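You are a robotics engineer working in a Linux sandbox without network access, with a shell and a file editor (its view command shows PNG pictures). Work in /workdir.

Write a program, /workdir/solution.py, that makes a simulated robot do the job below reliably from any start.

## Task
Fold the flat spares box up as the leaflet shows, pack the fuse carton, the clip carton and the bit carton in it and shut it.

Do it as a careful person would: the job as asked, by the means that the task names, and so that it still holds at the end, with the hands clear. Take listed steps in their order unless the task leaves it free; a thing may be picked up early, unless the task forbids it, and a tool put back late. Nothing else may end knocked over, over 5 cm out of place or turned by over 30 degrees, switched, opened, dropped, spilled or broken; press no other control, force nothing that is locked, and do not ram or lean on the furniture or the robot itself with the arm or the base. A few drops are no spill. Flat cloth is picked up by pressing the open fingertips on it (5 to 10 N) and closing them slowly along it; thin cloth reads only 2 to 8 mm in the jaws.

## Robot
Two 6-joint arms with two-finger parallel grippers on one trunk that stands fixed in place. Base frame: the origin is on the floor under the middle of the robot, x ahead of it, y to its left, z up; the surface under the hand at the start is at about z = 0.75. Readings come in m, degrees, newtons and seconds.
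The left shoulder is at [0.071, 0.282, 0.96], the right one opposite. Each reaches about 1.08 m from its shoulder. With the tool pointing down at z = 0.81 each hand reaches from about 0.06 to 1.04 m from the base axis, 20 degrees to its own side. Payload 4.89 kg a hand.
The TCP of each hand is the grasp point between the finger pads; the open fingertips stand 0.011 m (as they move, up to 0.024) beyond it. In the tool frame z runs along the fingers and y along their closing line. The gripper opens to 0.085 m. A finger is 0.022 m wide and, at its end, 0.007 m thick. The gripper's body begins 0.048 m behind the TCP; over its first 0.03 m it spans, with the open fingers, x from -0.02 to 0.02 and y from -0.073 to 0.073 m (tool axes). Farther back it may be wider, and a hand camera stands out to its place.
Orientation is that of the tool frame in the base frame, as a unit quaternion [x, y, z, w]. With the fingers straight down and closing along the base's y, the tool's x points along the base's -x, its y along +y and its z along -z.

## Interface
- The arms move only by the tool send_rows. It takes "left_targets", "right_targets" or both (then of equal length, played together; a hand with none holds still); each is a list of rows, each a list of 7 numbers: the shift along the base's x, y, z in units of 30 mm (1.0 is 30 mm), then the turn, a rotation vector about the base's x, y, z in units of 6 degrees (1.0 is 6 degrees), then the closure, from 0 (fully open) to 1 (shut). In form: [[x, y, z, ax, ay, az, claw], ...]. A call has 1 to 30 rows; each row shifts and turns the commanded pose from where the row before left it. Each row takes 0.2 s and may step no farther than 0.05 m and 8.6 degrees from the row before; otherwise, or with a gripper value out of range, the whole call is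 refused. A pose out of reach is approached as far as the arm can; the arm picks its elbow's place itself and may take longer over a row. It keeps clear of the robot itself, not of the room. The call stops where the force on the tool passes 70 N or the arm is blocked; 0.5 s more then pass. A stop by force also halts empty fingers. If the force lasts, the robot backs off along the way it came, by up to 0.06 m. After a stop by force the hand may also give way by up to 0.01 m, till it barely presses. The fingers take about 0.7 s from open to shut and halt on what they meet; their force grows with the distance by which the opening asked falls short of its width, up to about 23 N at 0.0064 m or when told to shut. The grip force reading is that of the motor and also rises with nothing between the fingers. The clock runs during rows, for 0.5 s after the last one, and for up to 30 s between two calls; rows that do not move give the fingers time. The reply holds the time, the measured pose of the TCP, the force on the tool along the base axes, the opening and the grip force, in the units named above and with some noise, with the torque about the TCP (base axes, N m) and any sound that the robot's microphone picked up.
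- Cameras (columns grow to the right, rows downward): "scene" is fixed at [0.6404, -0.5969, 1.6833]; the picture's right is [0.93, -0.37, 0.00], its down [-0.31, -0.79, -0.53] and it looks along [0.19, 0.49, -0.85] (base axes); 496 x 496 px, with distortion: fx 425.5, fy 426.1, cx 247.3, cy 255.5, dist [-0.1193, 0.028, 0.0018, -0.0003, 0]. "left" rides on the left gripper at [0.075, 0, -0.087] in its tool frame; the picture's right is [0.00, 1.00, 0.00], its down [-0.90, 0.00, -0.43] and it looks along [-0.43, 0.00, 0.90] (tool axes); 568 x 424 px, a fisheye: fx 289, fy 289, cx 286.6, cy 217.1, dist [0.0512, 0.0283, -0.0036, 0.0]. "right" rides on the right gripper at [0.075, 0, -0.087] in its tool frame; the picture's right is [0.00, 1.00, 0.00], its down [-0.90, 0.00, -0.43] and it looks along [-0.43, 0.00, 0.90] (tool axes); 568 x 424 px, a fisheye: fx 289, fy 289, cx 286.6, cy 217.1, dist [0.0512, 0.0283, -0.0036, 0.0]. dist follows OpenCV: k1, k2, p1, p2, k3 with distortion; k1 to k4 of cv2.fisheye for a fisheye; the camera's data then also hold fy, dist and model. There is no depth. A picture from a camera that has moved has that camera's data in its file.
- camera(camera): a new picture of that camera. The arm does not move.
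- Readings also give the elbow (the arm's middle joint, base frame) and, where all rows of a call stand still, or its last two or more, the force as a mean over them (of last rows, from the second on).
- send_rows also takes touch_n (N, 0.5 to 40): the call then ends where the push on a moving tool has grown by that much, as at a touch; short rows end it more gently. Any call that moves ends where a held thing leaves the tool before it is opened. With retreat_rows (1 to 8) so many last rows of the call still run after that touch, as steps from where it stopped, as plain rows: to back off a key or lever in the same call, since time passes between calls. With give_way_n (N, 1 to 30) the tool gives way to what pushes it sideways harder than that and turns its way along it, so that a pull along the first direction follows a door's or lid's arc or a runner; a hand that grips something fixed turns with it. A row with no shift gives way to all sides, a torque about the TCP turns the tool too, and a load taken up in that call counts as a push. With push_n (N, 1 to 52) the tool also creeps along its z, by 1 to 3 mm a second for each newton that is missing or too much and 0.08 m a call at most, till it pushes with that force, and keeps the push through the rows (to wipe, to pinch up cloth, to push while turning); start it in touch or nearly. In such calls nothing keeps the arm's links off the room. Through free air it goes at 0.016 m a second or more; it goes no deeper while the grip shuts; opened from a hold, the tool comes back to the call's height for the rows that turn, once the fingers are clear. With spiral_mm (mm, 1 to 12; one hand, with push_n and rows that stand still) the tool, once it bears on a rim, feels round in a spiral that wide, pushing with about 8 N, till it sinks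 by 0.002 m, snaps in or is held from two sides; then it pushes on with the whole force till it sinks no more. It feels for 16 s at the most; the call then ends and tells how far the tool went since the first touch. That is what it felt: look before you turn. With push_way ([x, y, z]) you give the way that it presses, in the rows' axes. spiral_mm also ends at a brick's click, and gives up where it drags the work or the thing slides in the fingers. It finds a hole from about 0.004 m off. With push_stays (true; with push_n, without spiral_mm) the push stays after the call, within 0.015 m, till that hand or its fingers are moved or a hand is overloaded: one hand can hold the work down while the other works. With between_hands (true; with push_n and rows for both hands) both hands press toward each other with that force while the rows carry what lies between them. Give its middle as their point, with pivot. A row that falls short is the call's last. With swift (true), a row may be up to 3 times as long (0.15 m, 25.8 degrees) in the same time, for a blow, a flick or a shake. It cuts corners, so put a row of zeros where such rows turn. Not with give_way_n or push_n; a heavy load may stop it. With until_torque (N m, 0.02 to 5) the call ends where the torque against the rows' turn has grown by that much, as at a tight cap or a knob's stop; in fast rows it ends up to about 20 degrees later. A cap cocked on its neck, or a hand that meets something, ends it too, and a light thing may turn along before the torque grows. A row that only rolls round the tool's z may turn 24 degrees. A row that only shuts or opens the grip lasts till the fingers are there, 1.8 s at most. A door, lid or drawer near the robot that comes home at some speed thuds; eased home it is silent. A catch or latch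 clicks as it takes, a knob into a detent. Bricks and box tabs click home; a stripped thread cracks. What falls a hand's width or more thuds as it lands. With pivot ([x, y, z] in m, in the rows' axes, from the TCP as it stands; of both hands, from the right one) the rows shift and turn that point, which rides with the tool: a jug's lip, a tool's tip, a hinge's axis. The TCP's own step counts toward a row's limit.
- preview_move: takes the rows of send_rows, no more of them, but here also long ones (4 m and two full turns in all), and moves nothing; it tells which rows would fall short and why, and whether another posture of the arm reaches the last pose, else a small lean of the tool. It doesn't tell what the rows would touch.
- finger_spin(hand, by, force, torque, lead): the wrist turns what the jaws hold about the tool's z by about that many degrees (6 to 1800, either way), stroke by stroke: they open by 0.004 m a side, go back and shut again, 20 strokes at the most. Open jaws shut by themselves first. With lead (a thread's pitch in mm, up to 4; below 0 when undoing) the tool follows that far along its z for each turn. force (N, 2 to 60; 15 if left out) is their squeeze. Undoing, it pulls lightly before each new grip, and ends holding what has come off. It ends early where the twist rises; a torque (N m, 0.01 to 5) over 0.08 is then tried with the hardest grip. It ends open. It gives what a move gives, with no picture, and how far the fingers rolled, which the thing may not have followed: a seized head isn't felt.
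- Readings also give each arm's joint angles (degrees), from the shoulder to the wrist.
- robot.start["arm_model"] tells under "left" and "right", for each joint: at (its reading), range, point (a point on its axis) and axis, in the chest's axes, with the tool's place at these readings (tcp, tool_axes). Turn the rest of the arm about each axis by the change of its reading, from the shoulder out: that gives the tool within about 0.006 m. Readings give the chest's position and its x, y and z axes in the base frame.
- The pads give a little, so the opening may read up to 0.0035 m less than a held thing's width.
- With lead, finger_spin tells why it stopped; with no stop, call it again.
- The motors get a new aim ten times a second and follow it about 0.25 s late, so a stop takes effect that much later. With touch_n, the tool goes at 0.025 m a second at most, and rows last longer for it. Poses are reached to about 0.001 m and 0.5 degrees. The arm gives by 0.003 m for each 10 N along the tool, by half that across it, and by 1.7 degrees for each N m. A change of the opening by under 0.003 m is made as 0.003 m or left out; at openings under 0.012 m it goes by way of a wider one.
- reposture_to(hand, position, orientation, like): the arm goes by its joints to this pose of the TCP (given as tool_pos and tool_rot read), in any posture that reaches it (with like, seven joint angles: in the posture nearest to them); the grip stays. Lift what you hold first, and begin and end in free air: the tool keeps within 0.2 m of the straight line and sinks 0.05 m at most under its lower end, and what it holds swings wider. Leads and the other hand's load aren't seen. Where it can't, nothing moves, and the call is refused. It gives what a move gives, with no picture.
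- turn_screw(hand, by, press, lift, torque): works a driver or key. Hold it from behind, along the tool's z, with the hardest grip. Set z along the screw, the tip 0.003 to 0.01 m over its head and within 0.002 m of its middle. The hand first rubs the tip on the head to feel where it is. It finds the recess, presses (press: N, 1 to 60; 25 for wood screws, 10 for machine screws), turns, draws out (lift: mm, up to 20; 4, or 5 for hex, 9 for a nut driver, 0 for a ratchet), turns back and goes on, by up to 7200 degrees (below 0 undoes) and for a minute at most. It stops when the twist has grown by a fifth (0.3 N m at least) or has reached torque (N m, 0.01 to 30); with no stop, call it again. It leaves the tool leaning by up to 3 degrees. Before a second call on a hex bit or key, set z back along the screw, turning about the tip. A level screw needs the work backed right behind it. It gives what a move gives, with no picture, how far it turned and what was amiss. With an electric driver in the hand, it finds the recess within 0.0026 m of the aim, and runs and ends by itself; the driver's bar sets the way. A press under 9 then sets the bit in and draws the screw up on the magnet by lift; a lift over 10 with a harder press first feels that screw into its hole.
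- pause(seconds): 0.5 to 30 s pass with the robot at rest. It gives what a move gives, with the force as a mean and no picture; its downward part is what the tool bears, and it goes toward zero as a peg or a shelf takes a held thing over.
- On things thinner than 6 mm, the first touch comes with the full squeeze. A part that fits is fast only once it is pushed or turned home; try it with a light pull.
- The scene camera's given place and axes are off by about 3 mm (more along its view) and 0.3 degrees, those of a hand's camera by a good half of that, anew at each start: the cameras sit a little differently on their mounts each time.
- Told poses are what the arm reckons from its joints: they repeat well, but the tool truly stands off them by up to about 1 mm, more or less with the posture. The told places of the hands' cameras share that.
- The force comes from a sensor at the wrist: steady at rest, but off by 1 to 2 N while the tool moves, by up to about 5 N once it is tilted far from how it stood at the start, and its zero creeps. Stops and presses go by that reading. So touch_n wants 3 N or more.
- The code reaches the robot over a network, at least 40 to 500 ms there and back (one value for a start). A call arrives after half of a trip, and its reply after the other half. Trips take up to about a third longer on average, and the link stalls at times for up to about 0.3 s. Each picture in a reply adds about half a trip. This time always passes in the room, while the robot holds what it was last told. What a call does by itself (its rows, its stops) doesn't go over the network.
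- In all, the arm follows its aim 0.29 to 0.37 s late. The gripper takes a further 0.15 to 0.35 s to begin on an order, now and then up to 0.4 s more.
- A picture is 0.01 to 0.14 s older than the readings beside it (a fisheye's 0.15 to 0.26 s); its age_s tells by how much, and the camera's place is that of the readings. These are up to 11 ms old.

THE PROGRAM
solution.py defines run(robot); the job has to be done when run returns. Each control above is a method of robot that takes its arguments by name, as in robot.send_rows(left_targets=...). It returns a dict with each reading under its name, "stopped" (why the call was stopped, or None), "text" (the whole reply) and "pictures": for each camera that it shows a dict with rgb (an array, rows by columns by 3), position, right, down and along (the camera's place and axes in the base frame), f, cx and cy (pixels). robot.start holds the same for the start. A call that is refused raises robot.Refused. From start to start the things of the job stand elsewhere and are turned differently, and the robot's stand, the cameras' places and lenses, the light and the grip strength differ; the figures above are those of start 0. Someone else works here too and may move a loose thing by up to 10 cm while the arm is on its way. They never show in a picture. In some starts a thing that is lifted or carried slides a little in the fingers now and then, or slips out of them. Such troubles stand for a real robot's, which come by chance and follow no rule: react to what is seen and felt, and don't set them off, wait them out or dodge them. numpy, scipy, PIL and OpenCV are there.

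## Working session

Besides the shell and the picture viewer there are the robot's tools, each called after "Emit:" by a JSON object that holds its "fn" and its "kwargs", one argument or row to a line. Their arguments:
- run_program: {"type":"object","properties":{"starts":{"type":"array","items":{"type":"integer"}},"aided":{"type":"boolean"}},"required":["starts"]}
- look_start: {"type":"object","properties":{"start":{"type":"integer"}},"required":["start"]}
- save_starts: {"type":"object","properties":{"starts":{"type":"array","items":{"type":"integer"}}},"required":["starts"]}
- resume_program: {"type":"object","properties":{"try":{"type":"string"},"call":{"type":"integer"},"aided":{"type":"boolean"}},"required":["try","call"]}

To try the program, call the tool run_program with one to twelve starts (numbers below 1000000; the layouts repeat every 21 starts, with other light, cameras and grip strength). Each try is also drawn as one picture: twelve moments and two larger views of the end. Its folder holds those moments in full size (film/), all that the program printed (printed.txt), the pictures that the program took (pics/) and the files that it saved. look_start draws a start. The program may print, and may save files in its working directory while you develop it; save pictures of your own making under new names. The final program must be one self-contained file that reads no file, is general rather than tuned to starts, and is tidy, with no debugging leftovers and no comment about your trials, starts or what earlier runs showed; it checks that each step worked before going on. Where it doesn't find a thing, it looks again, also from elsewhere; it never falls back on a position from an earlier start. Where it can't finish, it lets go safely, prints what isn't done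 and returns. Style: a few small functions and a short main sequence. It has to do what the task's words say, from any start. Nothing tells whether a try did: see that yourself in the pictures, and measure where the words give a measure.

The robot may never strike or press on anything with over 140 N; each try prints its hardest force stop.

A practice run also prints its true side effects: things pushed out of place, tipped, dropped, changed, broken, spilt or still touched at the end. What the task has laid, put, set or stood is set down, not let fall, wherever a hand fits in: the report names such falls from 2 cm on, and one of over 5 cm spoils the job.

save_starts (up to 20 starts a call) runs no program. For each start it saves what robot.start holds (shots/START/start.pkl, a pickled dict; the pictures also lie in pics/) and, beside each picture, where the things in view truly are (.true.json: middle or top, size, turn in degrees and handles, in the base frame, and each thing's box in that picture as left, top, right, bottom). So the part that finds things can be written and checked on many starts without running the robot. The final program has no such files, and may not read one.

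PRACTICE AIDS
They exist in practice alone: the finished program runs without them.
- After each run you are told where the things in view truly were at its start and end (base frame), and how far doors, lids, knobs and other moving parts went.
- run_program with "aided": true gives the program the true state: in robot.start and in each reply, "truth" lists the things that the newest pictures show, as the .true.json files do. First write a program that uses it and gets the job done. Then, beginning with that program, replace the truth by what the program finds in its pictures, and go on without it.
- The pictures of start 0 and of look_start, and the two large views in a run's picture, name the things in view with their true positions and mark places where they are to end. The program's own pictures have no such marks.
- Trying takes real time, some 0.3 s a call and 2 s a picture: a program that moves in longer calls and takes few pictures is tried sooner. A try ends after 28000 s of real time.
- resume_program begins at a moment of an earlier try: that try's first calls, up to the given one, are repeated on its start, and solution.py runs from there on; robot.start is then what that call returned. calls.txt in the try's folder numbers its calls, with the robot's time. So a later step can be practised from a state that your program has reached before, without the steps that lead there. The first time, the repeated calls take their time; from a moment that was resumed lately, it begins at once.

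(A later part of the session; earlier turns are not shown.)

```bash
cd /workdir && wc -l src/*.py && cat src/fold.py
```

```text
   26 src/cam.py
   60 src/dbg.py
   41 src/dev.py
  368 src/fold.py
   26 src/lib0.py
   81 src/lib1.py
   55 src/main.py
   38 src/main0.py
    8 src/rect.py
  169 src/rig.py
  205 src/see.py
   69 src/vis.py
 1146 total


# ---------------------------------------------------------------- laying the blank out
def cage(frame, corner, front_hand, z=-2, slack=0):
    """Shut fingers in one front corner of the blank (1 left, -1 right) and in the notch across from it."""
    points = {front_hand: (-151.5 - slack, corner * (95.5 + slack), z),
              OTHER[front_hand]: (148 + 0.6 * slack, -corner * (115 + 1.4 * slack), z)}
    return {h: reaching(h, pose(frame, p, 90 * SIDE[front_hand])) for h, p in points.items()}


def slide_path(start, goal, cartons):
    """Frames from start to goal along the gentlest bow that keeps the blank off the cartons and their board."""
    t = np.linspace(0, 1, 31)[:, None]
    headings = start[2] + t * (goal[2] - start[2])
    middles = (1 - t) * to_base(start, MIDDLE) + t * to_base(goal, MIDDLE)

    def bowed(bow):
        bent = middles - [0, bow] * np.minimum(np.minimum(4 * t, 2 - 2 * t), 1)
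        return np.array([[*(m - turned(MIDDLE, h[0])), h[0]] for m, h in zip(bent, headings)])

    def room(path):
        return min(np.linalg.norm(to_base(f, BLANK[:, :2]) - c[:2], axis=1).min() for f in path[3:] for c in cartons)

    return max(map(bowed, range(0, 61, 10)), key=lambda path: min(room(path), 80))


def still_there(rig, frame):
    """Whether the cameras, low over the blank, see its outline where it was."""
    views = [View(rig.picture(h)) for h in HANDS]
    return np.mean([shown(v, "card", BLANK, match([v], "card", BLANK, frame, 5, 0.5)) for v in views]) > 0.0


def slide_blank(rig, frame, goal, edge, cartons):
    """Cage the blank between the fingers and slide it to the goal, or half way round if it is out of reach."""
    front_hand = "right" if frame[2] > 0 else "left"
    corner = SIDE[front_hand]
    if frame[2] < -95:
        corner, middle = -corner, (edge + 170, to_base(frame, MIDDLE)[1] - 30)
        goal = np.array([*(middle - turned(MIDDLE, -75)), -75])
    held = lambda f, z=-2, slack=0: cage(f, corner, front_hand, z, slack)
    path = [held(f) for f in slide_path(frame, goal, cartons)]
    for hand in HANDS:
        if path[0][hand][0] < edge + 15:
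            for p in path:
                p[hand][2] += 3 * (edge - 25 < p[hand][0] < edge)
    first = {h: changed(p, z=path[0][h][2]) for h, p in held(frame, slack=7).items()}
    rig.move(held(frame, 90, 7))
    rig.move(held(frame, 7, 7), step=30, wait=3)
    if not still_there(rig, frame):
        return frame
    rig.move({h: [first[h], first[h], path[0][h]] for h in HANDS}, step=1.5)
    rig.move({h: [p[h] for p in path] for h in HANDS})
    rig.move(held(goal, 0, 4), step=3)
    rig.move(held(goal, 90, 4))
    return goal


def lay_out(rig, box):
    """Bring the blank to the table's edge, so that its front overhangs and can be lifted from below."""
    views = next(surveys(rig))
    box.edge = table_edge(views)
    box.frame = match(views, "card", BLANK, np.array([box.edge + 100, -100, 0]), 250, 180)
    cartons = [find_carton(rig, name, box.edge, views) for name in CARTONS]
    goal = np.array([box.edge + 22, min(-80, min(c[1] for c in cartons) - 215), 0])
    for _ in range(4):
        box.locate(rig)
        box.frame[2] = wrap(box.frame[2])
        if box.lies_at(goal + [3, 0, 0], 14, 4):
            box.shape = SPINE
            return
        box.frame = slide_blank(rig, box.frame, goal, box.edge, cartons)
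    raise Failed("the blank does not lie at the table's edge")


# ---------------------------------------------------------------- folding
Panel = namedtuple("Panel", "hand hinge out width arm top hold")
BOTTOM_HOLD = {"left": ((10, 25), (0, 22)), "right": ((25, -25), (10, -20))}  # where each hand presses, and its lean
PANELS = {
    "left side": Panel("left", (-62, 86.5), 90, 49, 35, 170, BOTTOM_HOLD["right"]),
    "right side": Panel("right", (-62, -86.5), -90, 49, 35, 170, BOTTOM_HOLD["left"]),
    "first wing": Panel("left", (-255, 82), 90, 41, 30, 170, ((-205, -15), (0, -20))),
    "flap": Panel("left", (-298.8, 35), 180, 41, 30, 115, ((-205, -15), (0, -20))),
    "second wing": Panel("right", (-255, -82), -90, 41, 30, 170, ((-205, 15), (0, 20))),
}


def hold_down(rig, hand, frame, point, lean):
    """Press the card on the table with the shut fingers."""
    p = pose(frame, (*point, 0), -90 * SIDE[hand], lean)
    rig.go(hand, changed(p, z=HOVER), changed(p, z=heel(p) + 8))
    rig.go(hand, changed(p, z=heel(p) - 7), step=2)
    if rig.force(hand)[2] < 10:
        raise Failed("the card is not held down")


def crease(rig, frame, panel):
    """Fold a panel that overhangs the table up from below, past where it is to stay, and let it spring back."""
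    hand, hinge, out, _, arm, top, _ = panel
    spin = (out + 45 * SIDE[hand]) % 180 - 90 - 45 * SIDE[hand]

    def at(angle):
        c, s = way(angle)
        p = pose(frame, (*(hinge + way(out) * (arm * c + MID * s)), MID + arm * s - MID * c), spin,
                 way(out) * np.interp(angle, [110, 170], [45, 15]))
        up = attitude(p).apply([0, PAD[1], 0])
        return changed(p, by=-up * np.sign(up[2]))

    under = changed(at(0), by=(0, 0, -24))
    outside = changed(under, by=(*way(out + frame[2]) * 28, 8))
    rest = int(0.4 * top)
    rig.go(hand, changed(outside, z=HOVER), outside, outside, under)
    rig.go(hand, *map(at, [*range(-10, top, 10), top]), step=8)
    rig.pause(5.5)
    rig.go(hand, *map(at, [*range(top - 15, rest, -15), rest]), changed(at(rest), z=HOVER))


def fold_panel(rig, box, name):
    panel = PANELS[name]
    hold_down(rig, OTHER[panel.hand], box.frame, *panel.hold)
    crease(rig, box.frame, panel)
    view = look(rig, *to_base(box.frame, (panel.hinge[0], 0)))[HANDS.index(panel.hand)]
    box.locate(rig)
    rim = [(*(panel.hinge + turned((panel.width, s), panel.out)), *way(panel.out), 0) for s in range(-20, 21, 4)]
    if np.median(contrast(view, "card", np.array(rim), box.frame[None], 7)) > 0.17:
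        raise Failed(f"the {name} still lies flat")


def sweep_ear(rig, hand, frame, end, top):
    """Sweep an ear (end 1 at the back, -1 at the front) round into the tray."""
    def at(angle, z=20):
        c, s = way(angle)
        off = MID + PAD[1] * abs(s) + PAD[0] * abs(c)
        return pose(frame, (end * (83.2 + 40 * c + off * s), SIDE[hand] * (87 + off * c - 40 * s), z), -90 * SIDE[hand])

    rig.go(hand, at(-45, HOVER), at(-45))
    rig.go(hand, *map(at, range(-30, top + 1, 10)), step=10)
    rig.pause(3)
    rig.go(hand, *map(at, range(top - 20, 55, -15)), at(55), at(55, HOVER))


def seat_ear(rig, hand, frame, end):
    """Press an ear down, which shows that it is in and draws its side upright."""
    top = pose(frame, (83 * end, 58 * SIDE[hand], 60), -90 * SIDE[hand])
    rig.go(hand, changed(top, z=80), top, wait=2)
    free = rig.force(hand)
    rig.go(hand, changed(top, z=45.5), step=3, wait=2)
    borne = np.linalg.norm(rig.force(hand) - free)
    rig.go(hand, changed(top, z=HOVER))
    if borne < 1.5:
        raise Failed("an ear has not stayed in")


def fold_ears(rig, box, hand):
    hold_down(rig, OTHER[hand], box.frame, *BOTTOM_HOLD[OTHER[hand]])
    for end, top in ((1, 160), (-1, 150)):
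        sweep_ear(rig, hand, box.frame, end, top)
        seat_ear(rig, hand, box.frame, end)
    box.locate(rig)


def feel_front(rig, frame):
    """The frame, set right along its x by feeling for the front end of the left side."""
    end = -95  # where the fingers' middle stands when they touch

    def at(x, z=30):
        return pose(frame, (end + x, 85, z), -90)

    rig.go("left", at(-12, HOVER), at(-12), wait=2)
    free = rig.force("left")[0]
    for x in np.arange(-7.5, 9, 1.5):
        rig.go("left", at(x), wait=2)
        if rig.force("left")[0] < free - 3:
            felt = to_frame(frame, rig.at("left")[:2])[0] - end
            rig.go("left", at(-12), at(-12, HOVER))
            return np.array([*to_base(frame, (felt, 0)), frame[2]])
    raise Failed("the left side is not where it was seen")


def roll_front(rig, frame):
    """Raise the front wall with the open left hand and roll the inner wall over the ears."""
    def at(wall, inner):
        lean = np.interp(inner, [35, 100, 140, 155], [35, 22, 22, 0])
        arm = np.interp(inner, [55, 80, 115, 145], [36, 29, 31, 44])
        c, s = way(inner or wall)
        top = way(np.interp(inner, [0, 30, 110], [0, 17, 97]))
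        if inner:
            x, z = -85.6 + 6.9 * top[1] + arm * s - MID * c, 50.4 + 6.9 * top[0] + arm * c + MID * s
        else:
            x, z = -85.6 - 92 * c - MID * s, MID + 92 * s - MID * c
        gap = 46 if inner <= 90 else min(46, (x + 88.5) / way(lean)[0])
        edge = gap / 2 + np.interp(inner + lean, [80, 100], [PAD[1], 0])
        return pose(frame, (x, 35, z), -90, (-lean, 0), gap, (0, edge))

    under = changed(at(0, 0), by=(-8, 0, -38))
    outside = changed(under, by=(-28, 0, 20))
    rig.go("left", changed(outside, z=HOVER), outside, outside, under)
    rig.go("left", *[at(a, 0) for a in range(-15, 91, 5)], *[at(90, a) for a in range(5, 116, 5)], wait=1)
    rig.go("left", *[at(90, a) for a in range(120, 156, 5)], step=2.5, wait=2)


def lock_front(rig, frame):
    """Pinch the inner wall home, low down, then press its top till the tabs click."""
    for gap, z in ((28, 9), (24, 9), (19, 11), (14, 13), (10, 14), (0, 15)):
        rig.go("left", pose(frame, (-87.5 + max(gap, 10) / 2, 35, z), -90, gap=gap), step=3, wait=3)
    rig.go("left", changed(rig.aim["left"], gap=30), wait=5)
    top = pose(frame, (-82, 35, 70), -90)
    rig.go("left", changed(rig.aim["left"], z=70), top, wait=3)
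    rig.go("left", changed(top, z=54))
    rig.go("left", changed(top, z=46), step=2, wait=3)
    rig.go("left", changed(top, z=HOVER))


def fold_front(rig, box):
    hold_down(rig, "right", box.frame, *BOTTOM_HOLD["right"])
    frame = feel_front(rig, box.frame)
    box.shape = LID
    for _ in range(2):
        roll_front(rig, frame)
        lock_front(rig, frame)
        if rig.clicks >= 2:
            box.frame, box.shape = box.frame + [0, 0, 180], TRAY
            return box.locate(rig)
    raise Failed("the front wall's tabs have not clicked home")


# ---------------------------------------------------------------- moving the tray
def take_wall(rig, grip, thickness):
    """Take the tray by a wall with the right hand."""
    opened = changed(grip, gap=thickness + 21)
    above = backed(opened, 50)
    rig.go("right", changed(above, z=HOVER), above)
    if rig.go("right", opened, touch=10):
        raise Failed("the fingers have missed the tray's wall")
    rig.go("right", grip, wait=4)
    if abs(rig.gap("right") - thickness) > 2.5:
        raise Failed("the tray's wall is not in the fingers")


def leave_wall(rig):
    opened = changed(rig.at("right"), gap=rig.gap("right") + 18)
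    rig.go("right", opened, wait=4)
    rig.go("right", backed(opened, 70))


def drag_tray(rig, box, goal):
    """Drag the tray to the goal by a side wall, turning it mostly before it goes farther onto the table."""
    def grip(t, z=23.5):
        return pose(box.frame + (goal - box.frame) * (t ** 2.3, t, t), (-50, -86.5, z))

    box.frame[2] = wrap(box.frame[2] - 90) + 90
    stand_by(rig, "left")
    take_wall(rig, grip(0, 22), 3)
    rig.go("right", *map(grip, np.linspace(0, 1, 2 + int(abs(goal - box.frame)[2] / 5))), step=20)
    leave_wall(rig)
    box.frame = goal
    box.locate(rig)
    if not box.lies_at(goal, 12, 6):
        raise Failed("the tray has not come along")


def turn_round(rig, box):
    """Turn the tray so that its lid overhangs the table's edge."""
    drag_tray(rig, box, np.array([box.edge + 225, box.frame[1], 0]))


def draw_near(rig, box):
    drag_tray(rig, box, np.array([max(box.edge + 92, 680), -75, -10]))


# ---------------------------------------------------------------- packing and shutting
def hover_over(rig, name, carton, edge):
    """Bring the left hand over the carton till its camera sees it where the hand expects it."""
    for _ in range(3):
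        carton[2] = wrap(carton[2] + 70, 90) - 70
        rig.go("left", reaching("left", pose(carton, (0, 0, HOVER), gap=85)), wait=3)
        share, seen = spot_carton(View(rig.picture("left")), name, edge)
        if seen is None:
            break
        seen[2] = carton[2] + wrap(seen[2] - carton[2], 90)
        off = np.abs(seen - carton)
        if share < 0.7 and off[:2].max() < 50:
            return carton  # it leans on something, and was seen better from afar
        if off.max() < 10:
            return seen
        carton = seen
    raise Failed(f"the {name} carton is not where it was seen")


def check_grip(rig, name):
    if abs(rig.gap("left") - CARTONS[name][1]) > 4:
        raise Failed(f"the {name} carton is not in the fingers")


def take_carton(rig, name, carton):
    """Take a carton across its width with the left hand, as low as the fingers get, and lift it."""
    width = CARTONS[name][1]
    for slack in (18, 9):
        grip = reaching("left", pose(carton, (0, 0, BOARD + 3), gap=width + slack))
        rig.go("left", changed(grip, z=80), wait=2)
        if not rig.go("left", grip, touch=6):
            break
    else:
        grip[2] = rig.at("left")[2] + 4
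    rig.go("left", grip, changed(grip, gap=width - 8), wait=5)
    check_grip(rig, name)
    rig.go("left", changed(rig.aim["left"], z=grip[2] + 58))
    check_grip(rig, name)


def put_carton(rig, name, tray, place):
    """Carry the carton squarely over the tray's side and set it down at a place in the tray's frame."""
    def at(y):
        return changed(pose(tray, (place[0], y, 0), -90), z=rig.aim["left"][2], gap=rig.aim["left"][6])

    above = at(place[1])
    rig.go("left", at(min(to_frame(tray, rig.aim["left"][:2])[1], 150)), above, above)
    check_grip(rig, name)
    rig.go("left", changed(above, by=(0, 0, -25)))
    rig.go("left", changed(above, z=0), step=4, touch=4)
    check_grip(rig, name)
    rig.go("left", changed(rig.aim["left"], gap=rig.gap("left") + 10), wait=4)


def pack(rig, box, name):
    if box.holds(name):
        return
    carton = find_carton(rig, name, box.edge)
    stand_by(rig, "right")
    take_carton(rig, name, hover_over(rig, name, carton, box.edge))
    put_carton(rig, name, box.frame, SLOTS[name])
    box.locate(rig)
    if not box.holds(name):
        raise Failed(f"the {name} carton does not lie in the tray")


def swing_lid(rig, tray):
    """The left hand swings the lid over; the right holds the tray, then bends the flap in behind the front wall."""
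    def lid(angle):
        c, s = way(angle)
        arm = np.interp(angle, [0, 30, 60, 110, 135, 180], [156, 148, 148, 65, 65, 61])
        arm, z = (arm + 49, MID) if angle <= 90 else (arm, 50.4)
        lean = np.interp(angle, [0, 40, 110, 170], [30, 45, 45, 0])
        return pose(tray, (-86.6 - arm * c - MID * s, 15, z + arm * s - MID * c), 0, (-lean, 0), 0, (-PAD[0], 0))

    def flap(x, z=57):
        return pose(tray, (x + PAD[0], -20, z), 180, (np.interp(x, [76, 98], [15, 5]), 0))

    take_wall(rig, pose(tray, (82.5, -46, 28), 90, (0, -40)), 10)
    rig.go("right", changed(rig.aim["right"], z=25), step=2)
    under = changed(lid(0), by=(0, 0, -16))
    outside = changed(under, by=(-35, 0, 5))
    rig.go("left", changed(outside, z=130), outside, outside, under)
    rig.go("left", *map(lid, range(0, 146, 5)), step=10, wait=2)
    leave_wall(rig)
    rig.go("right", pose(tray, (150, -100, 90), 90, (0, -40)), flap(140, 75), flap(125))
    rig.go("left", *map(lid, [150, 155, 160, 165]), step=5, wait=2)
    rig.go("right", flap(105), flap(77), step=3, wait=2)
    rig.go("left", lid(168), lid(171), lid(174), step=2, wait=2)
    rig.go("right", flap(100, 59), flap(120, HOVER), step=10)
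    rig.go("left", lid(178), lid(181.5), step=2, wait=5)
    rig.go("left", changed(lid(180), z=HOVER), step=10)


def shut_lid(rig, box):
    swing_lid(rig, box.frame)
    box.locate(rig)
    if not box.is_shut():
        raise Failed("the lid has not stayed shut")
```

```bash
cd /workdir && cat src/rig.py src/main.py
```

```text
import re
from collections import namedtuple
from contextlib import suppress
from itertools import chain

import cv2
import numpy as np
from scipy.spatial.transform import Rotation

# Lengths are in mm and angles in degrees; heights count from the table top.
TABLE = 750.0
HANDS = ("left", "right")
SIDE = {"left": 1, "right": -1}
OTHER = {"left": "right", "right": "left"}
DOWN = Rotation.from_quat([0, 1, 0, 0])
SHOULDER = {"left": np.array([60, 420]), "right": np.array([60, -420])}
REACH = 890
PAD = (11, 7.5)  # half the width and half the thickness of the shut fingertips
HOVER = 110


class Failed(Exception):
    """A step did not work."""


def way(angle):
    return np.array([np.cos(np.radians(angle)), np.sin(np.radians(angle))])


def turned(xy, angle):
    c, s = way(angle)
    return np.asarray(xy, float) @ np.array([[c, s], [-s, c]])


def wrap(angle, limit=180):
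    return (angle + limit) % (2 * limit) - limit


def to_base(frame, points):
    """Points of a frame (x, y, heading) that lies on the table, in the robot's axes."""
    points = np.array(points, float)
    points[..., :2] = turned(points[..., :2], frame[2]) + frame[:2]
    return points


def to_frame(frame, points):
    points = np.array(points, float)
    points[..., :2] = turned(points[..., :2] - frame[:2], -frame[2])
    return points


# A pose is [x, y, z of the middle of the fingertips, lean of the wrist toward x and y, spin, gap].
def attitude(p):
    lean = Rotation.from_rotvec([-p[4], p[3], 0], degrees=True)
    return lean * Rotation.from_euler("z", p[5], degrees=True) * DOWN


def tip_reach(gap):
    """How far the fingertips stand beyond the TCP."""
    return np.sqrt(57.5 ** 2 - (gap / 2 - 5.7) ** 2) - 33


def tcp(p):
    return p[:3] - attitude(p).apply([0, 0, tip_reach(p[6])])


def heel(p):
    """How far the lowest corner of the fingertips lies under their middle."""
    return np.abs(attitude(p).as_matrix()[2, :2]) @ (PAD[0], PAD[1] + p[6] / 2)


def pose(frame, point, spin=0, lean=(0, 0), gap=0, spot=(0, 0)):
    """The pose that puts a spot of the fingertips (tool x, y) at a point of the frame."""
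    p = np.array([*to_base(frame, point), *turned(lean, frame[2]), spin + frame[2], gap], float)
    p[:3] -= attitude(p).apply([*spot, 0])
    return p


def changed(p, z=None, gap=None, by=(0, 0, 0)):
    p = p.copy()
    p[:3] += by
    p[2] = p[2] if z is None else z
    p[6] = p[6] if gap is None else gap
    return p


def reaching(hand, p):
    """The pose, leant toward the shoulder as far as the reach asks, with its lowest edge kept at its height."""
    out = p[:2] - SHOULDER[hand]
    lean = np.clip((np.linalg.norm(out) - REACH) / 4.5, 0, 15)
    p = np.array([*p[:3], *(-lean * out / np.linalg.norm(out)), *p[5:]])
    return changed(p, by=(0, 0, heel(p)))


def backed(p, distance):
    return changed(p, by=attitude(p).apply([0, 0, -distance]))


class Rig:
    """Both arms, led through lists of poses."""

    def __init__(self, robot):
        self.robot = robot
        self.reply = robot.start
        self.clicks = 0
        self.aim = {h: np.array([0, 0, 0, 0, 0, 0, self.gap(h)]) for h in HANDS}
        self.aim = {h: self.at(h) for h in HANDS}

    def gap(self, hand):
        return 1000 * self.reply[hand + "_finger_gap"]

    def force(self, hand):
        return np.array(self.reply[hand + "_ft_force"])

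    def at(self, hand):
        """The measured pose, with the opening that was asked."""
        spin, gap = self.aim[hand][5:]
        turn = Rotation.from_quat(self.reply[hand + "_tool_rot"])
        along = turn.apply([0, 0, 1])
        tip = 1000 * np.array(self.reply[hand + "_tool_pos"]) + along * tip_reach(gap) - [0, 0, TABLE]
        lean = -along[:2] / (np.hypot(*along[:2]) + 1e-9) * np.degrees(np.arccos(np.clip(-along[2], -1, 1)))
        p = np.array([*tip, *lean, spin, gap])
        p[5] += (attitude(p).inv() * turn).as_rotvec(degrees=True) @ [0, 0, -1]
        return p

    def go(self, hand, *poses, **how):
        return self.move({hand: poses}, **how)

    def move(self, paths, step=40, wait=0, touch=None):
        """Lead the hands through their poses together, `step` mm a row; tells whether a touch ended it."""
        paths = {h: np.atleast_2d(p) for h, p in paths.items()}
        self.aim.update({h: self.at(h) for h in paths if self.aim[h][2] > 85})
        track = {h: [self.aim[h]] for h in paths}
        for i in range(max(map(len, paths.values()))):
            legs = {h: (track[h][-1], p[min(i, len(p) - 1)]) for h, p in paths.items()}
            n = max(max(np.linalg.norm(tcp(b) - tcp(a)) / step, (np.hypot(*(b - a)[3:5]) + abs(b - a)[5]) / 8, 1)
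                    for a, b in legs.values())
            for h, (a, b) in legs.items():
                track[h] += list(np.linspace(a, b, int(np.ceil(n - 1e-6)) + 1)[1:])
        track = {h: t + t[-1:] * wait for h, t in track.items()}
        extra = {"touch_n": touch} if touch else {}
        for i in range(0, max(map(len, track.values())) - 1, 30):
            part = {h: t[i:i + 31] for h, t in track.items()}
            rows = {h + "_targets": list(map(self.row, t, t[1:])) for h, t in part.items()}
            self.reply = self.robot.send_rows(**rows, **extra)
            self.aim.update({h: t[-1] for h, t in part.items()})
            self.clicks += self.reply["text"].count("click")
            stop = self.reply["stopped"]
            if stop or "out of reach" in self.reply["text"]:
                asked = dict(self.aim)
                self.aim.update({h: self.at(h) for h in (HANDS if stop else part)})
                if stop and "left the tool" in stop:
                    row = i + int(re.search(r"row (\d+)", stop)[1])
                    return self.move({h: track[h][row:] if h in track else asked[h] for h in HANDS}, step, 0, touch)
                if stop and "as much as was asked" in stop:
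                    return True
                raise Failed(stop or "a pose is out of reach")
        return False

    @staticmethod
    def row(a, b):
        turn = (attitude(b) * attitude(a).inv()).as_rotvec(degrees=True)
        return [float(v) for v in (*(tcp(b) - tcp(a)) / 30, *turn / 6, np.clip(1 - b[6] / 85, 0, 1))]

    def pause(self, seconds):
        self.reply = self.robot.pause(seconds=seconds)

    def picture(self, camera):
        return self.robot.camera(camera=camera)["pictures"][camera]


# ---------------------------------------------------------------- the job
STEPS = [
    ("lay the blank out", lay_out),
    ("fold the left side", fold_panel, "left side"),
    ("fold the right side", fold_panel, "right side"),
    ("fold the right ears", fold_ears, "right"),
    ("fold the left ears", fold_ears, "left"),
    ("fold and lock the front wall", fold_front),
    ("turn the tray round", turn_round),
    ("fold the lid's first wing", fold_panel, "first wing"),
    ("fold the lid's flap", fold_panel, "flap"),
    ("fold the lid's second wing", fold_panel, "second wing"),
    ("draw the tray near", draw_near),
    *[(f"pack the {name} carton", pack, name) for name in CARTONS],
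    ("shut the lid", shut_lid),
]


def let_go(rig):
    """Set down what is held, loosen the fingers and draw the hands back and up."""
    for hand in HANDS:
        with suppress(Failed, rig.robot.Refused):
            held = rig.gap(hand) - rig.aim[hand][6] > 2
            if held and rig.gap(hand) > 30:
                rig.go(hand, changed(rig.aim[hand], z=0), step=3, touch=4)
            if held:
                rig.go(hand, changed(rig.at(hand), gap=min(rig.gap(hand) + 10, 85)), wait=4)
            if rig.aim[hand][2] < HOVER:
                back = backed(rig.at(hand), 70)
                rig.go(hand, back, changed(back, z=max(back[2], HOVER)), step=15)


def carry_out(rig, box, name, step, *args):
    """Do a step, looking afresh and trying again where its check fails; tells whether it worked."""
    for attempt in range(4):
        try:
            if attempt and box.frame is not None:
                box.locate(rig)
            step(rig, box, *args)
            return True
        except (Failed, rig.robot.Refused) as trouble:
            print(f"Trying to {name}: {trouble}.")
            let_go(rig)
    return False


def run(robot):
    rig, box = Rig(robot), Box()
    for i, step in enumerate(STEPS):
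        if not carry_out(rig, box, *step):
            print("Not done:", "; ".join(name for name, *_ in STEPS[i:]))
            return
    print("The box is folded, packed and shut.")
```

```bash
cd /workdir && cat src/see.py
```

```text
# ---------------------------------------------------------------- the things, in their own frames
def outline(half, top, spacing=10):
    """Rows of x, y, outward normal and height along an outline, given for y > 0, and along its mirror image."""
    rows = []
    for a, b in zip(np.array(half, float), np.array(half[1:], float)):
        length = np.linalg.norm(b - a)
        n = round(length / spacing)
        rows += [(*(a + (b - a) * (i + 0.5) / n), *turned((b - a) / length, 90), top) for i in range(n)]
    return np.vstack([rows, np.array(rows) * [1, -1, 1, -1, 1]])


def block(length, width, top, spacing=10):
    return outline(np.array([(-1, 0), (-1, 1), (1, 1), (1, 0)]) * (length / 2, width / 2), top, spacing)


# The box's frame lies in the middle of its bottom. Its x points to the lid till the tray stands, then away from it.
MID = 1.4  # half the card's thickness
BLANK = outline([(-190, 0), (-190, 31), (-192.3, 33), (-192.3, 64), (-190, 66), (-190, 81.5), (-143.5, 84.5),
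                 (-144, 124), (-123, 134), (-83, 135), (83, 135.5), (120, 133.8), (139.5, 124.5), (140, 90),
                 (151, 100.5), (164, 110.3), (178, 118.6), (189, 123.3), (277, 123.5), (292, 84), (300, 77.7),
                 (339.5, 65.8), (339.5, 0)], 2 * MID)
SPINE = BLANK[(BLANK[:, 0] < -160) | (BLANK[:, 0] > 185)]  # what stays flat while the sides and ears are folded
LID = BLANK[BLANK[:, 0] > 185]
MIDDLE = np.array([75.0, 0])
TRAY = np.vstack([outline([(-83, 88), (88.7, 88), (88.7, 0)], 51, 6), outline([(80.5, 80), (80.5, 0)], 51, 4)])
BOARD = 9
CARTONS = {"fuse": (60, 44, 20), "clip": (75, 46, 21), "bit": (70, 40, 19)}
SLOTS = {"fuse": (20, -38), "clip": (-42, -10), "bit": (20, 35)}
# Where each carton is out of the way of the next ones and of the lid's wings and flap.
ROOMS = {"fuse": [(-10, -77), (62, -1)], "clip": [(-88, -77), (-9, 77)], "bit": [(-88, -77), (62, 77)]}


# ---------------------------------------------------------------- seeing
CORNER, EXTENT = np.array([200, -650]), (900, 1200)  # the part of the table's plane that is mapped, 1 mm a pixel


class View:
    """A hand camera's picture laid out on the table's plane, as tints that shadows leave alone."""

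    def __init__(self, picture):
        self.eye = 1000 * np.array(picture["position"]) - [0, 0, TABLE]
        x, y = np.indices(EXTENT) + CORNER[:, None, None]
        rays = (np.dstack([x, y, 0 * x]) - self.eye) @ np.array([picture[k] for k in ("right", "down", "along")]).T
        off = np.hypot(rays[..., 0], rays[..., 1]) + 1e-9
        angle = np.arctan2(off, rays[..., 2])
        bend = angle * np.polyval([*picture["dist"][::-1], 1], angle ** 2) / off
        u, v = picture["f"] * bend * rays[..., 0], picture["fy"] * bend * rays[..., 1]
        rgb = cv2.GaussianBlur(np.float32(picture["rgb"]), (0, 0), 0.7)
        rgb = cv2.remap(rgb, np.float32(u + picture["cx"]), np.float32(v + picture["cy"]), cv2.INTER_LINEAR,
                        borderValue=(np.nan,) * 3)
        rgb[(v > 170) | (v > 38) & (np.abs(u) > 85)] = np.nan  # the open fingers
        r, g, b = np.moveaxis(np.log(rgb + 4), 2, 0)
        wood = (g > np.nanpercentile(g, 75) - 0.4) & (np.hypot(u, v) < 220)
        self.warm = r - b - np.median((r - b)[wood])
        self.red = r - g - np.median((r - g)[wood]) - self.warm / 3
        self.card = np.maximum(np.minimum(self.warm, 0.35) - 3 * np.maximum(self.red - 0.06, 0), -0.3)
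        self.painted = np.minimum(3 * np.abs(self.red) - np.minimum(self.warm, 0.3), 1.2)

    def sample(self, tint, xy, z):
        """The tint where points that stand z over the table are seen."""
        flat = self.eye[:2] + (xy - self.eye[:2]) * (self.eye[2] / (self.eye[2] - z))[..., None] - CORNER
        return cv2.remap(getattr(self, tint), np.float32(flat[..., ::-1]), None, cv2.INTER_LINEAR, borderValue=np.nan)


def contrast(view, tint, shape, frames, depth, foot=0):
    """For each frame, by how much the tint drops across each point of the silhouette of a shape that stands there."""
    heading = np.exp(1j * np.radians(frames[:, 2:]))
    xy, out = ((shape[:, i] + 1j * shape[:, i + 1]) * heading for i in (0, 2))
    xy, out = np.dstack([xy.real, xy.imag]) + frames[:, None, :2], np.dstack([out.real, out.imag])
    z = foot + shape[:, 4] * (np.sum((view.eye[:2] - xy) * out, axis=2) < 0)
    return view.sample(tint, xy - depth * out, z) - view.sample(tint, xy + depth * out, z)


def shown(view, tint, shape, frame, foot=0):
    """The share of a shape's outline that shows in the frame, of what the view takes in."""
    drops = contrast(view, tint, shape, frame[None], 3, foot)
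    return np.sum(drops > 0.04) / max(np.sum(np.isfinite(drops)), len(shape) / 2)


def match(views, tint, shape, guess, reach, turn, foot=0):
    """The frame within reach and turn of the guess in which the shape's outline fits best, from coarse to fine."""
    def score(frames):
        drops = np.hstack([contrast(v, tint, centred, frames, max(step[0], 1.2), foot) for v in views])
        return np.nansum(drops / np.sqrt(np.abs(drops) + 0.03), axis=1)

    middle = shape[:, :2].mean(0)
    centred = shape - [*middle, 0, 0, 0]
    size = np.linalg.norm(centred[:, :2], axis=1).max()
    step = np.array([1, 1, np.degrees(1 / size)]) * min(size / 15, reach / 3)
    best, counts = np.array([[*to_base(guess, middle), guess[2]]]), np.ceil((reach, reach, turn) / step)
    while step[0] > 0.1:
        grid = np.stack(np.meshgrid(*[np.arange(-n, n + 1) for n in counts]), -1).reshape(-1, 3) * step
        frames = np.unique((best[:, None] + grid).reshape(-1, 3).round(3), axis=0)
        scores = np.hstack([score(frames[i:i + 4000]) for i in range(0, len(frames), 4000)])
        best = frames[np.argsort(-scores)[:12 if step[0] > 2 else 1]]
        step, counts = step / 2, (2, 2, 2)
    return np.array([*to_base(best[0], -middle), best[0, 2]])


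def look(rig, x, y, height=270, apart=140):
    """Raise both open hands on either side of a spot and see through their cameras."""
    x, y = np.clip((x, y), (450, -260), (760, 260))
    poses = {h: pose(np.zeros(3), (x, y + SIDE[h] * apart, height), -90 * SIDE[h], gap=85) for h in HANDS}
    rig.move({h: [changed(rig.aim[h], z=max(rig.aim[h][2], HOVER)), reaching(h, p)] for h, p in poses.items()}, wait=3)
    return [View(rig.picture(h)) for h in HANDS]


def surveys(rig):
    """Views of the whole workplace from high up, from one spot after another."""
    for x, y in ((720, 10), (640, 140), (760, -120)):
        yield look(rig, x, y, 410, 200)


def stand_by(rig, hand):
    """Take a hand out of the other one's way."""
    rig.go(hand, pose(np.zeros(3), (620, 400 * SIDE[hand], 270), -90 * SIDE[hand], gap=85))


def table_edge(views):
    """The x at which the red floor gives way to the table."""
    votes = sum(np.sum((v.red[:-8] > 0.17) & (np.abs(v.red[8:]) < 0.08) & (v.warm[8:] < 0.08), axis=1) for v in views)
    return CORNER[0] + 4 + np.argmax(np.convolve(votes, np.ones(9), "same"))


def spot_carton(view, name, edge):
    """Like fit_carton, where the view shows most of the carton's colour on the table."""
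    red, warm = view.red, view.warm
    colour = {"fuse": (red > 0.15) & (warm > -0.15), "clip": red < np.minimum(0.3 * warm, -0.15),
              "bit": (warm < -0.65) & (red > 0.3 * warm)}[name]
    colour[:edge + 15 - CORNER[0]] = colour[:, :-300 - CORNER[1]] = colour[:, 490 - CORNER[1]:] = False
    density = cv2.GaussianBlur(np.float32(colour), (0, 0), 22)
    spot = np.unravel_index(np.argmax(density), EXTENT) + CORNER
    spot = spot + (view.eye[:2] - spot) * 20 / view.eye[2]
    return fit_carton(view, name, np.array([*spot, -100]), 25, 90) if density.max() > 0.1 else (0, None)


def fit_carton(view, name, guess, reach, turn):
    """The share of the carton's outline that shows and its frame, on the board or on the table."""
    shape = block(*CARTONS[name], 5)
    frame = match([view], "painted", shape, guess, reach, turn, BOARD / 2)
    return shown(view, "painted", shape, frame, BOARD / 2), frame


def find_carton(rig, name, edge, views=()):
    """The carton's frame: the first clear sight of it, else the best one, as of a carton that leans on something."""
    share, frame = 0, None
    for views in chain([views], surveys(rig)):
        share, frame = max([(share, frame), *(spot_carton(v, name, edge) for v in views)], key=lambda fit: fit[0])
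        if share > 0.8:
            break
    if share < 0.5:
        raise Failed(f"the {name} carton is not to be seen")
    return frame


class Box:
    """Where the box lies, and the outline by which it is known at this stage."""

    def __init__(self):
        self.shape = BLANK
        self.frame = self.edge = self.views = self.fits = None

    def locate(self, rig):
        """Find the box from above, where the errors of the two cameras offset each other."""
        others, middle = surveys(rig), (self.shape[:, :2].min(0) + self.shape[:, :2].max(0)) / 2
        for _ in range(5):
            spot = to_base(self.frame, middle)
            views = look(rig, *spot)
            rough = match(views, "card", self.shape, self.frame, 110, 35)
            self.views = dict(zip(HANDS, views))
            self.fits = {h: match([v], "card", self.shape, rough, 9, 1.5) for h, v in self.views.items()}
            if min(self.shows(h, self.shape) for h in HANDS) > 0.45:
                self.frame = np.mean(list(self.fits.values()), axis=0)
                if np.linalg.norm(to_base(self.frame, middle) - spot) < 50:
                    return
            elif views := next(others, None):
                self.frame = match(views, "card", self.shape, self.frame, 250, 180)
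        raise Failed("the box is not to be seen")

    def shows(self, hand, shape):
        return shown(self.views[hand], "card", shape, self.fits[hand])

    def holds(self, name):
        """Whether both cameras see the carton lie on the tray's bottom, within its room."""
        bounds = []
        for hand, tray in self.fits.items():
            share, frame = spot_carton(self.views[hand], name, self.edge)
            if share < 0.6:
                return False
            rim = to_frame(tray, to_base(frame, block(*CARTONS[name])[:, :2]))
            bounds.append([rim.min(0), rim.max(0)])
        low, high = np.mean(bounds, axis=0) - ROOMS[name]
        return low.min() > 0 > high.max() and np.ptp(np.mean(bounds, axis=1), axis=0).max() < 15

    def is_shut(self):
        """Whether the lid hides the cartons and lies so low that the far rims show beside it."""
        spots = np.vstack([block(20, 20, 0, 4)[:, :2] + place for place in SLOTS.values()])[None]
        paint = [self.views[h].sample("painted", to_base(self.fits[h], spots), np.array(22)) > 0.2 for h in HANDS]
        rims = [self.shows(h, TRAY[(TRAY[:, 3] * SIDE[h] < -0.9) & (TRAY[:, 0] > 0)]) for h in HANDS]
        return np.mean(paint) < 0.25 and np.mean(rims) > 0.5

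    def lies_at(self, goal, along, turn):
        return np.all(np.abs(self.frame - goal) < (along, 30, turn))
```

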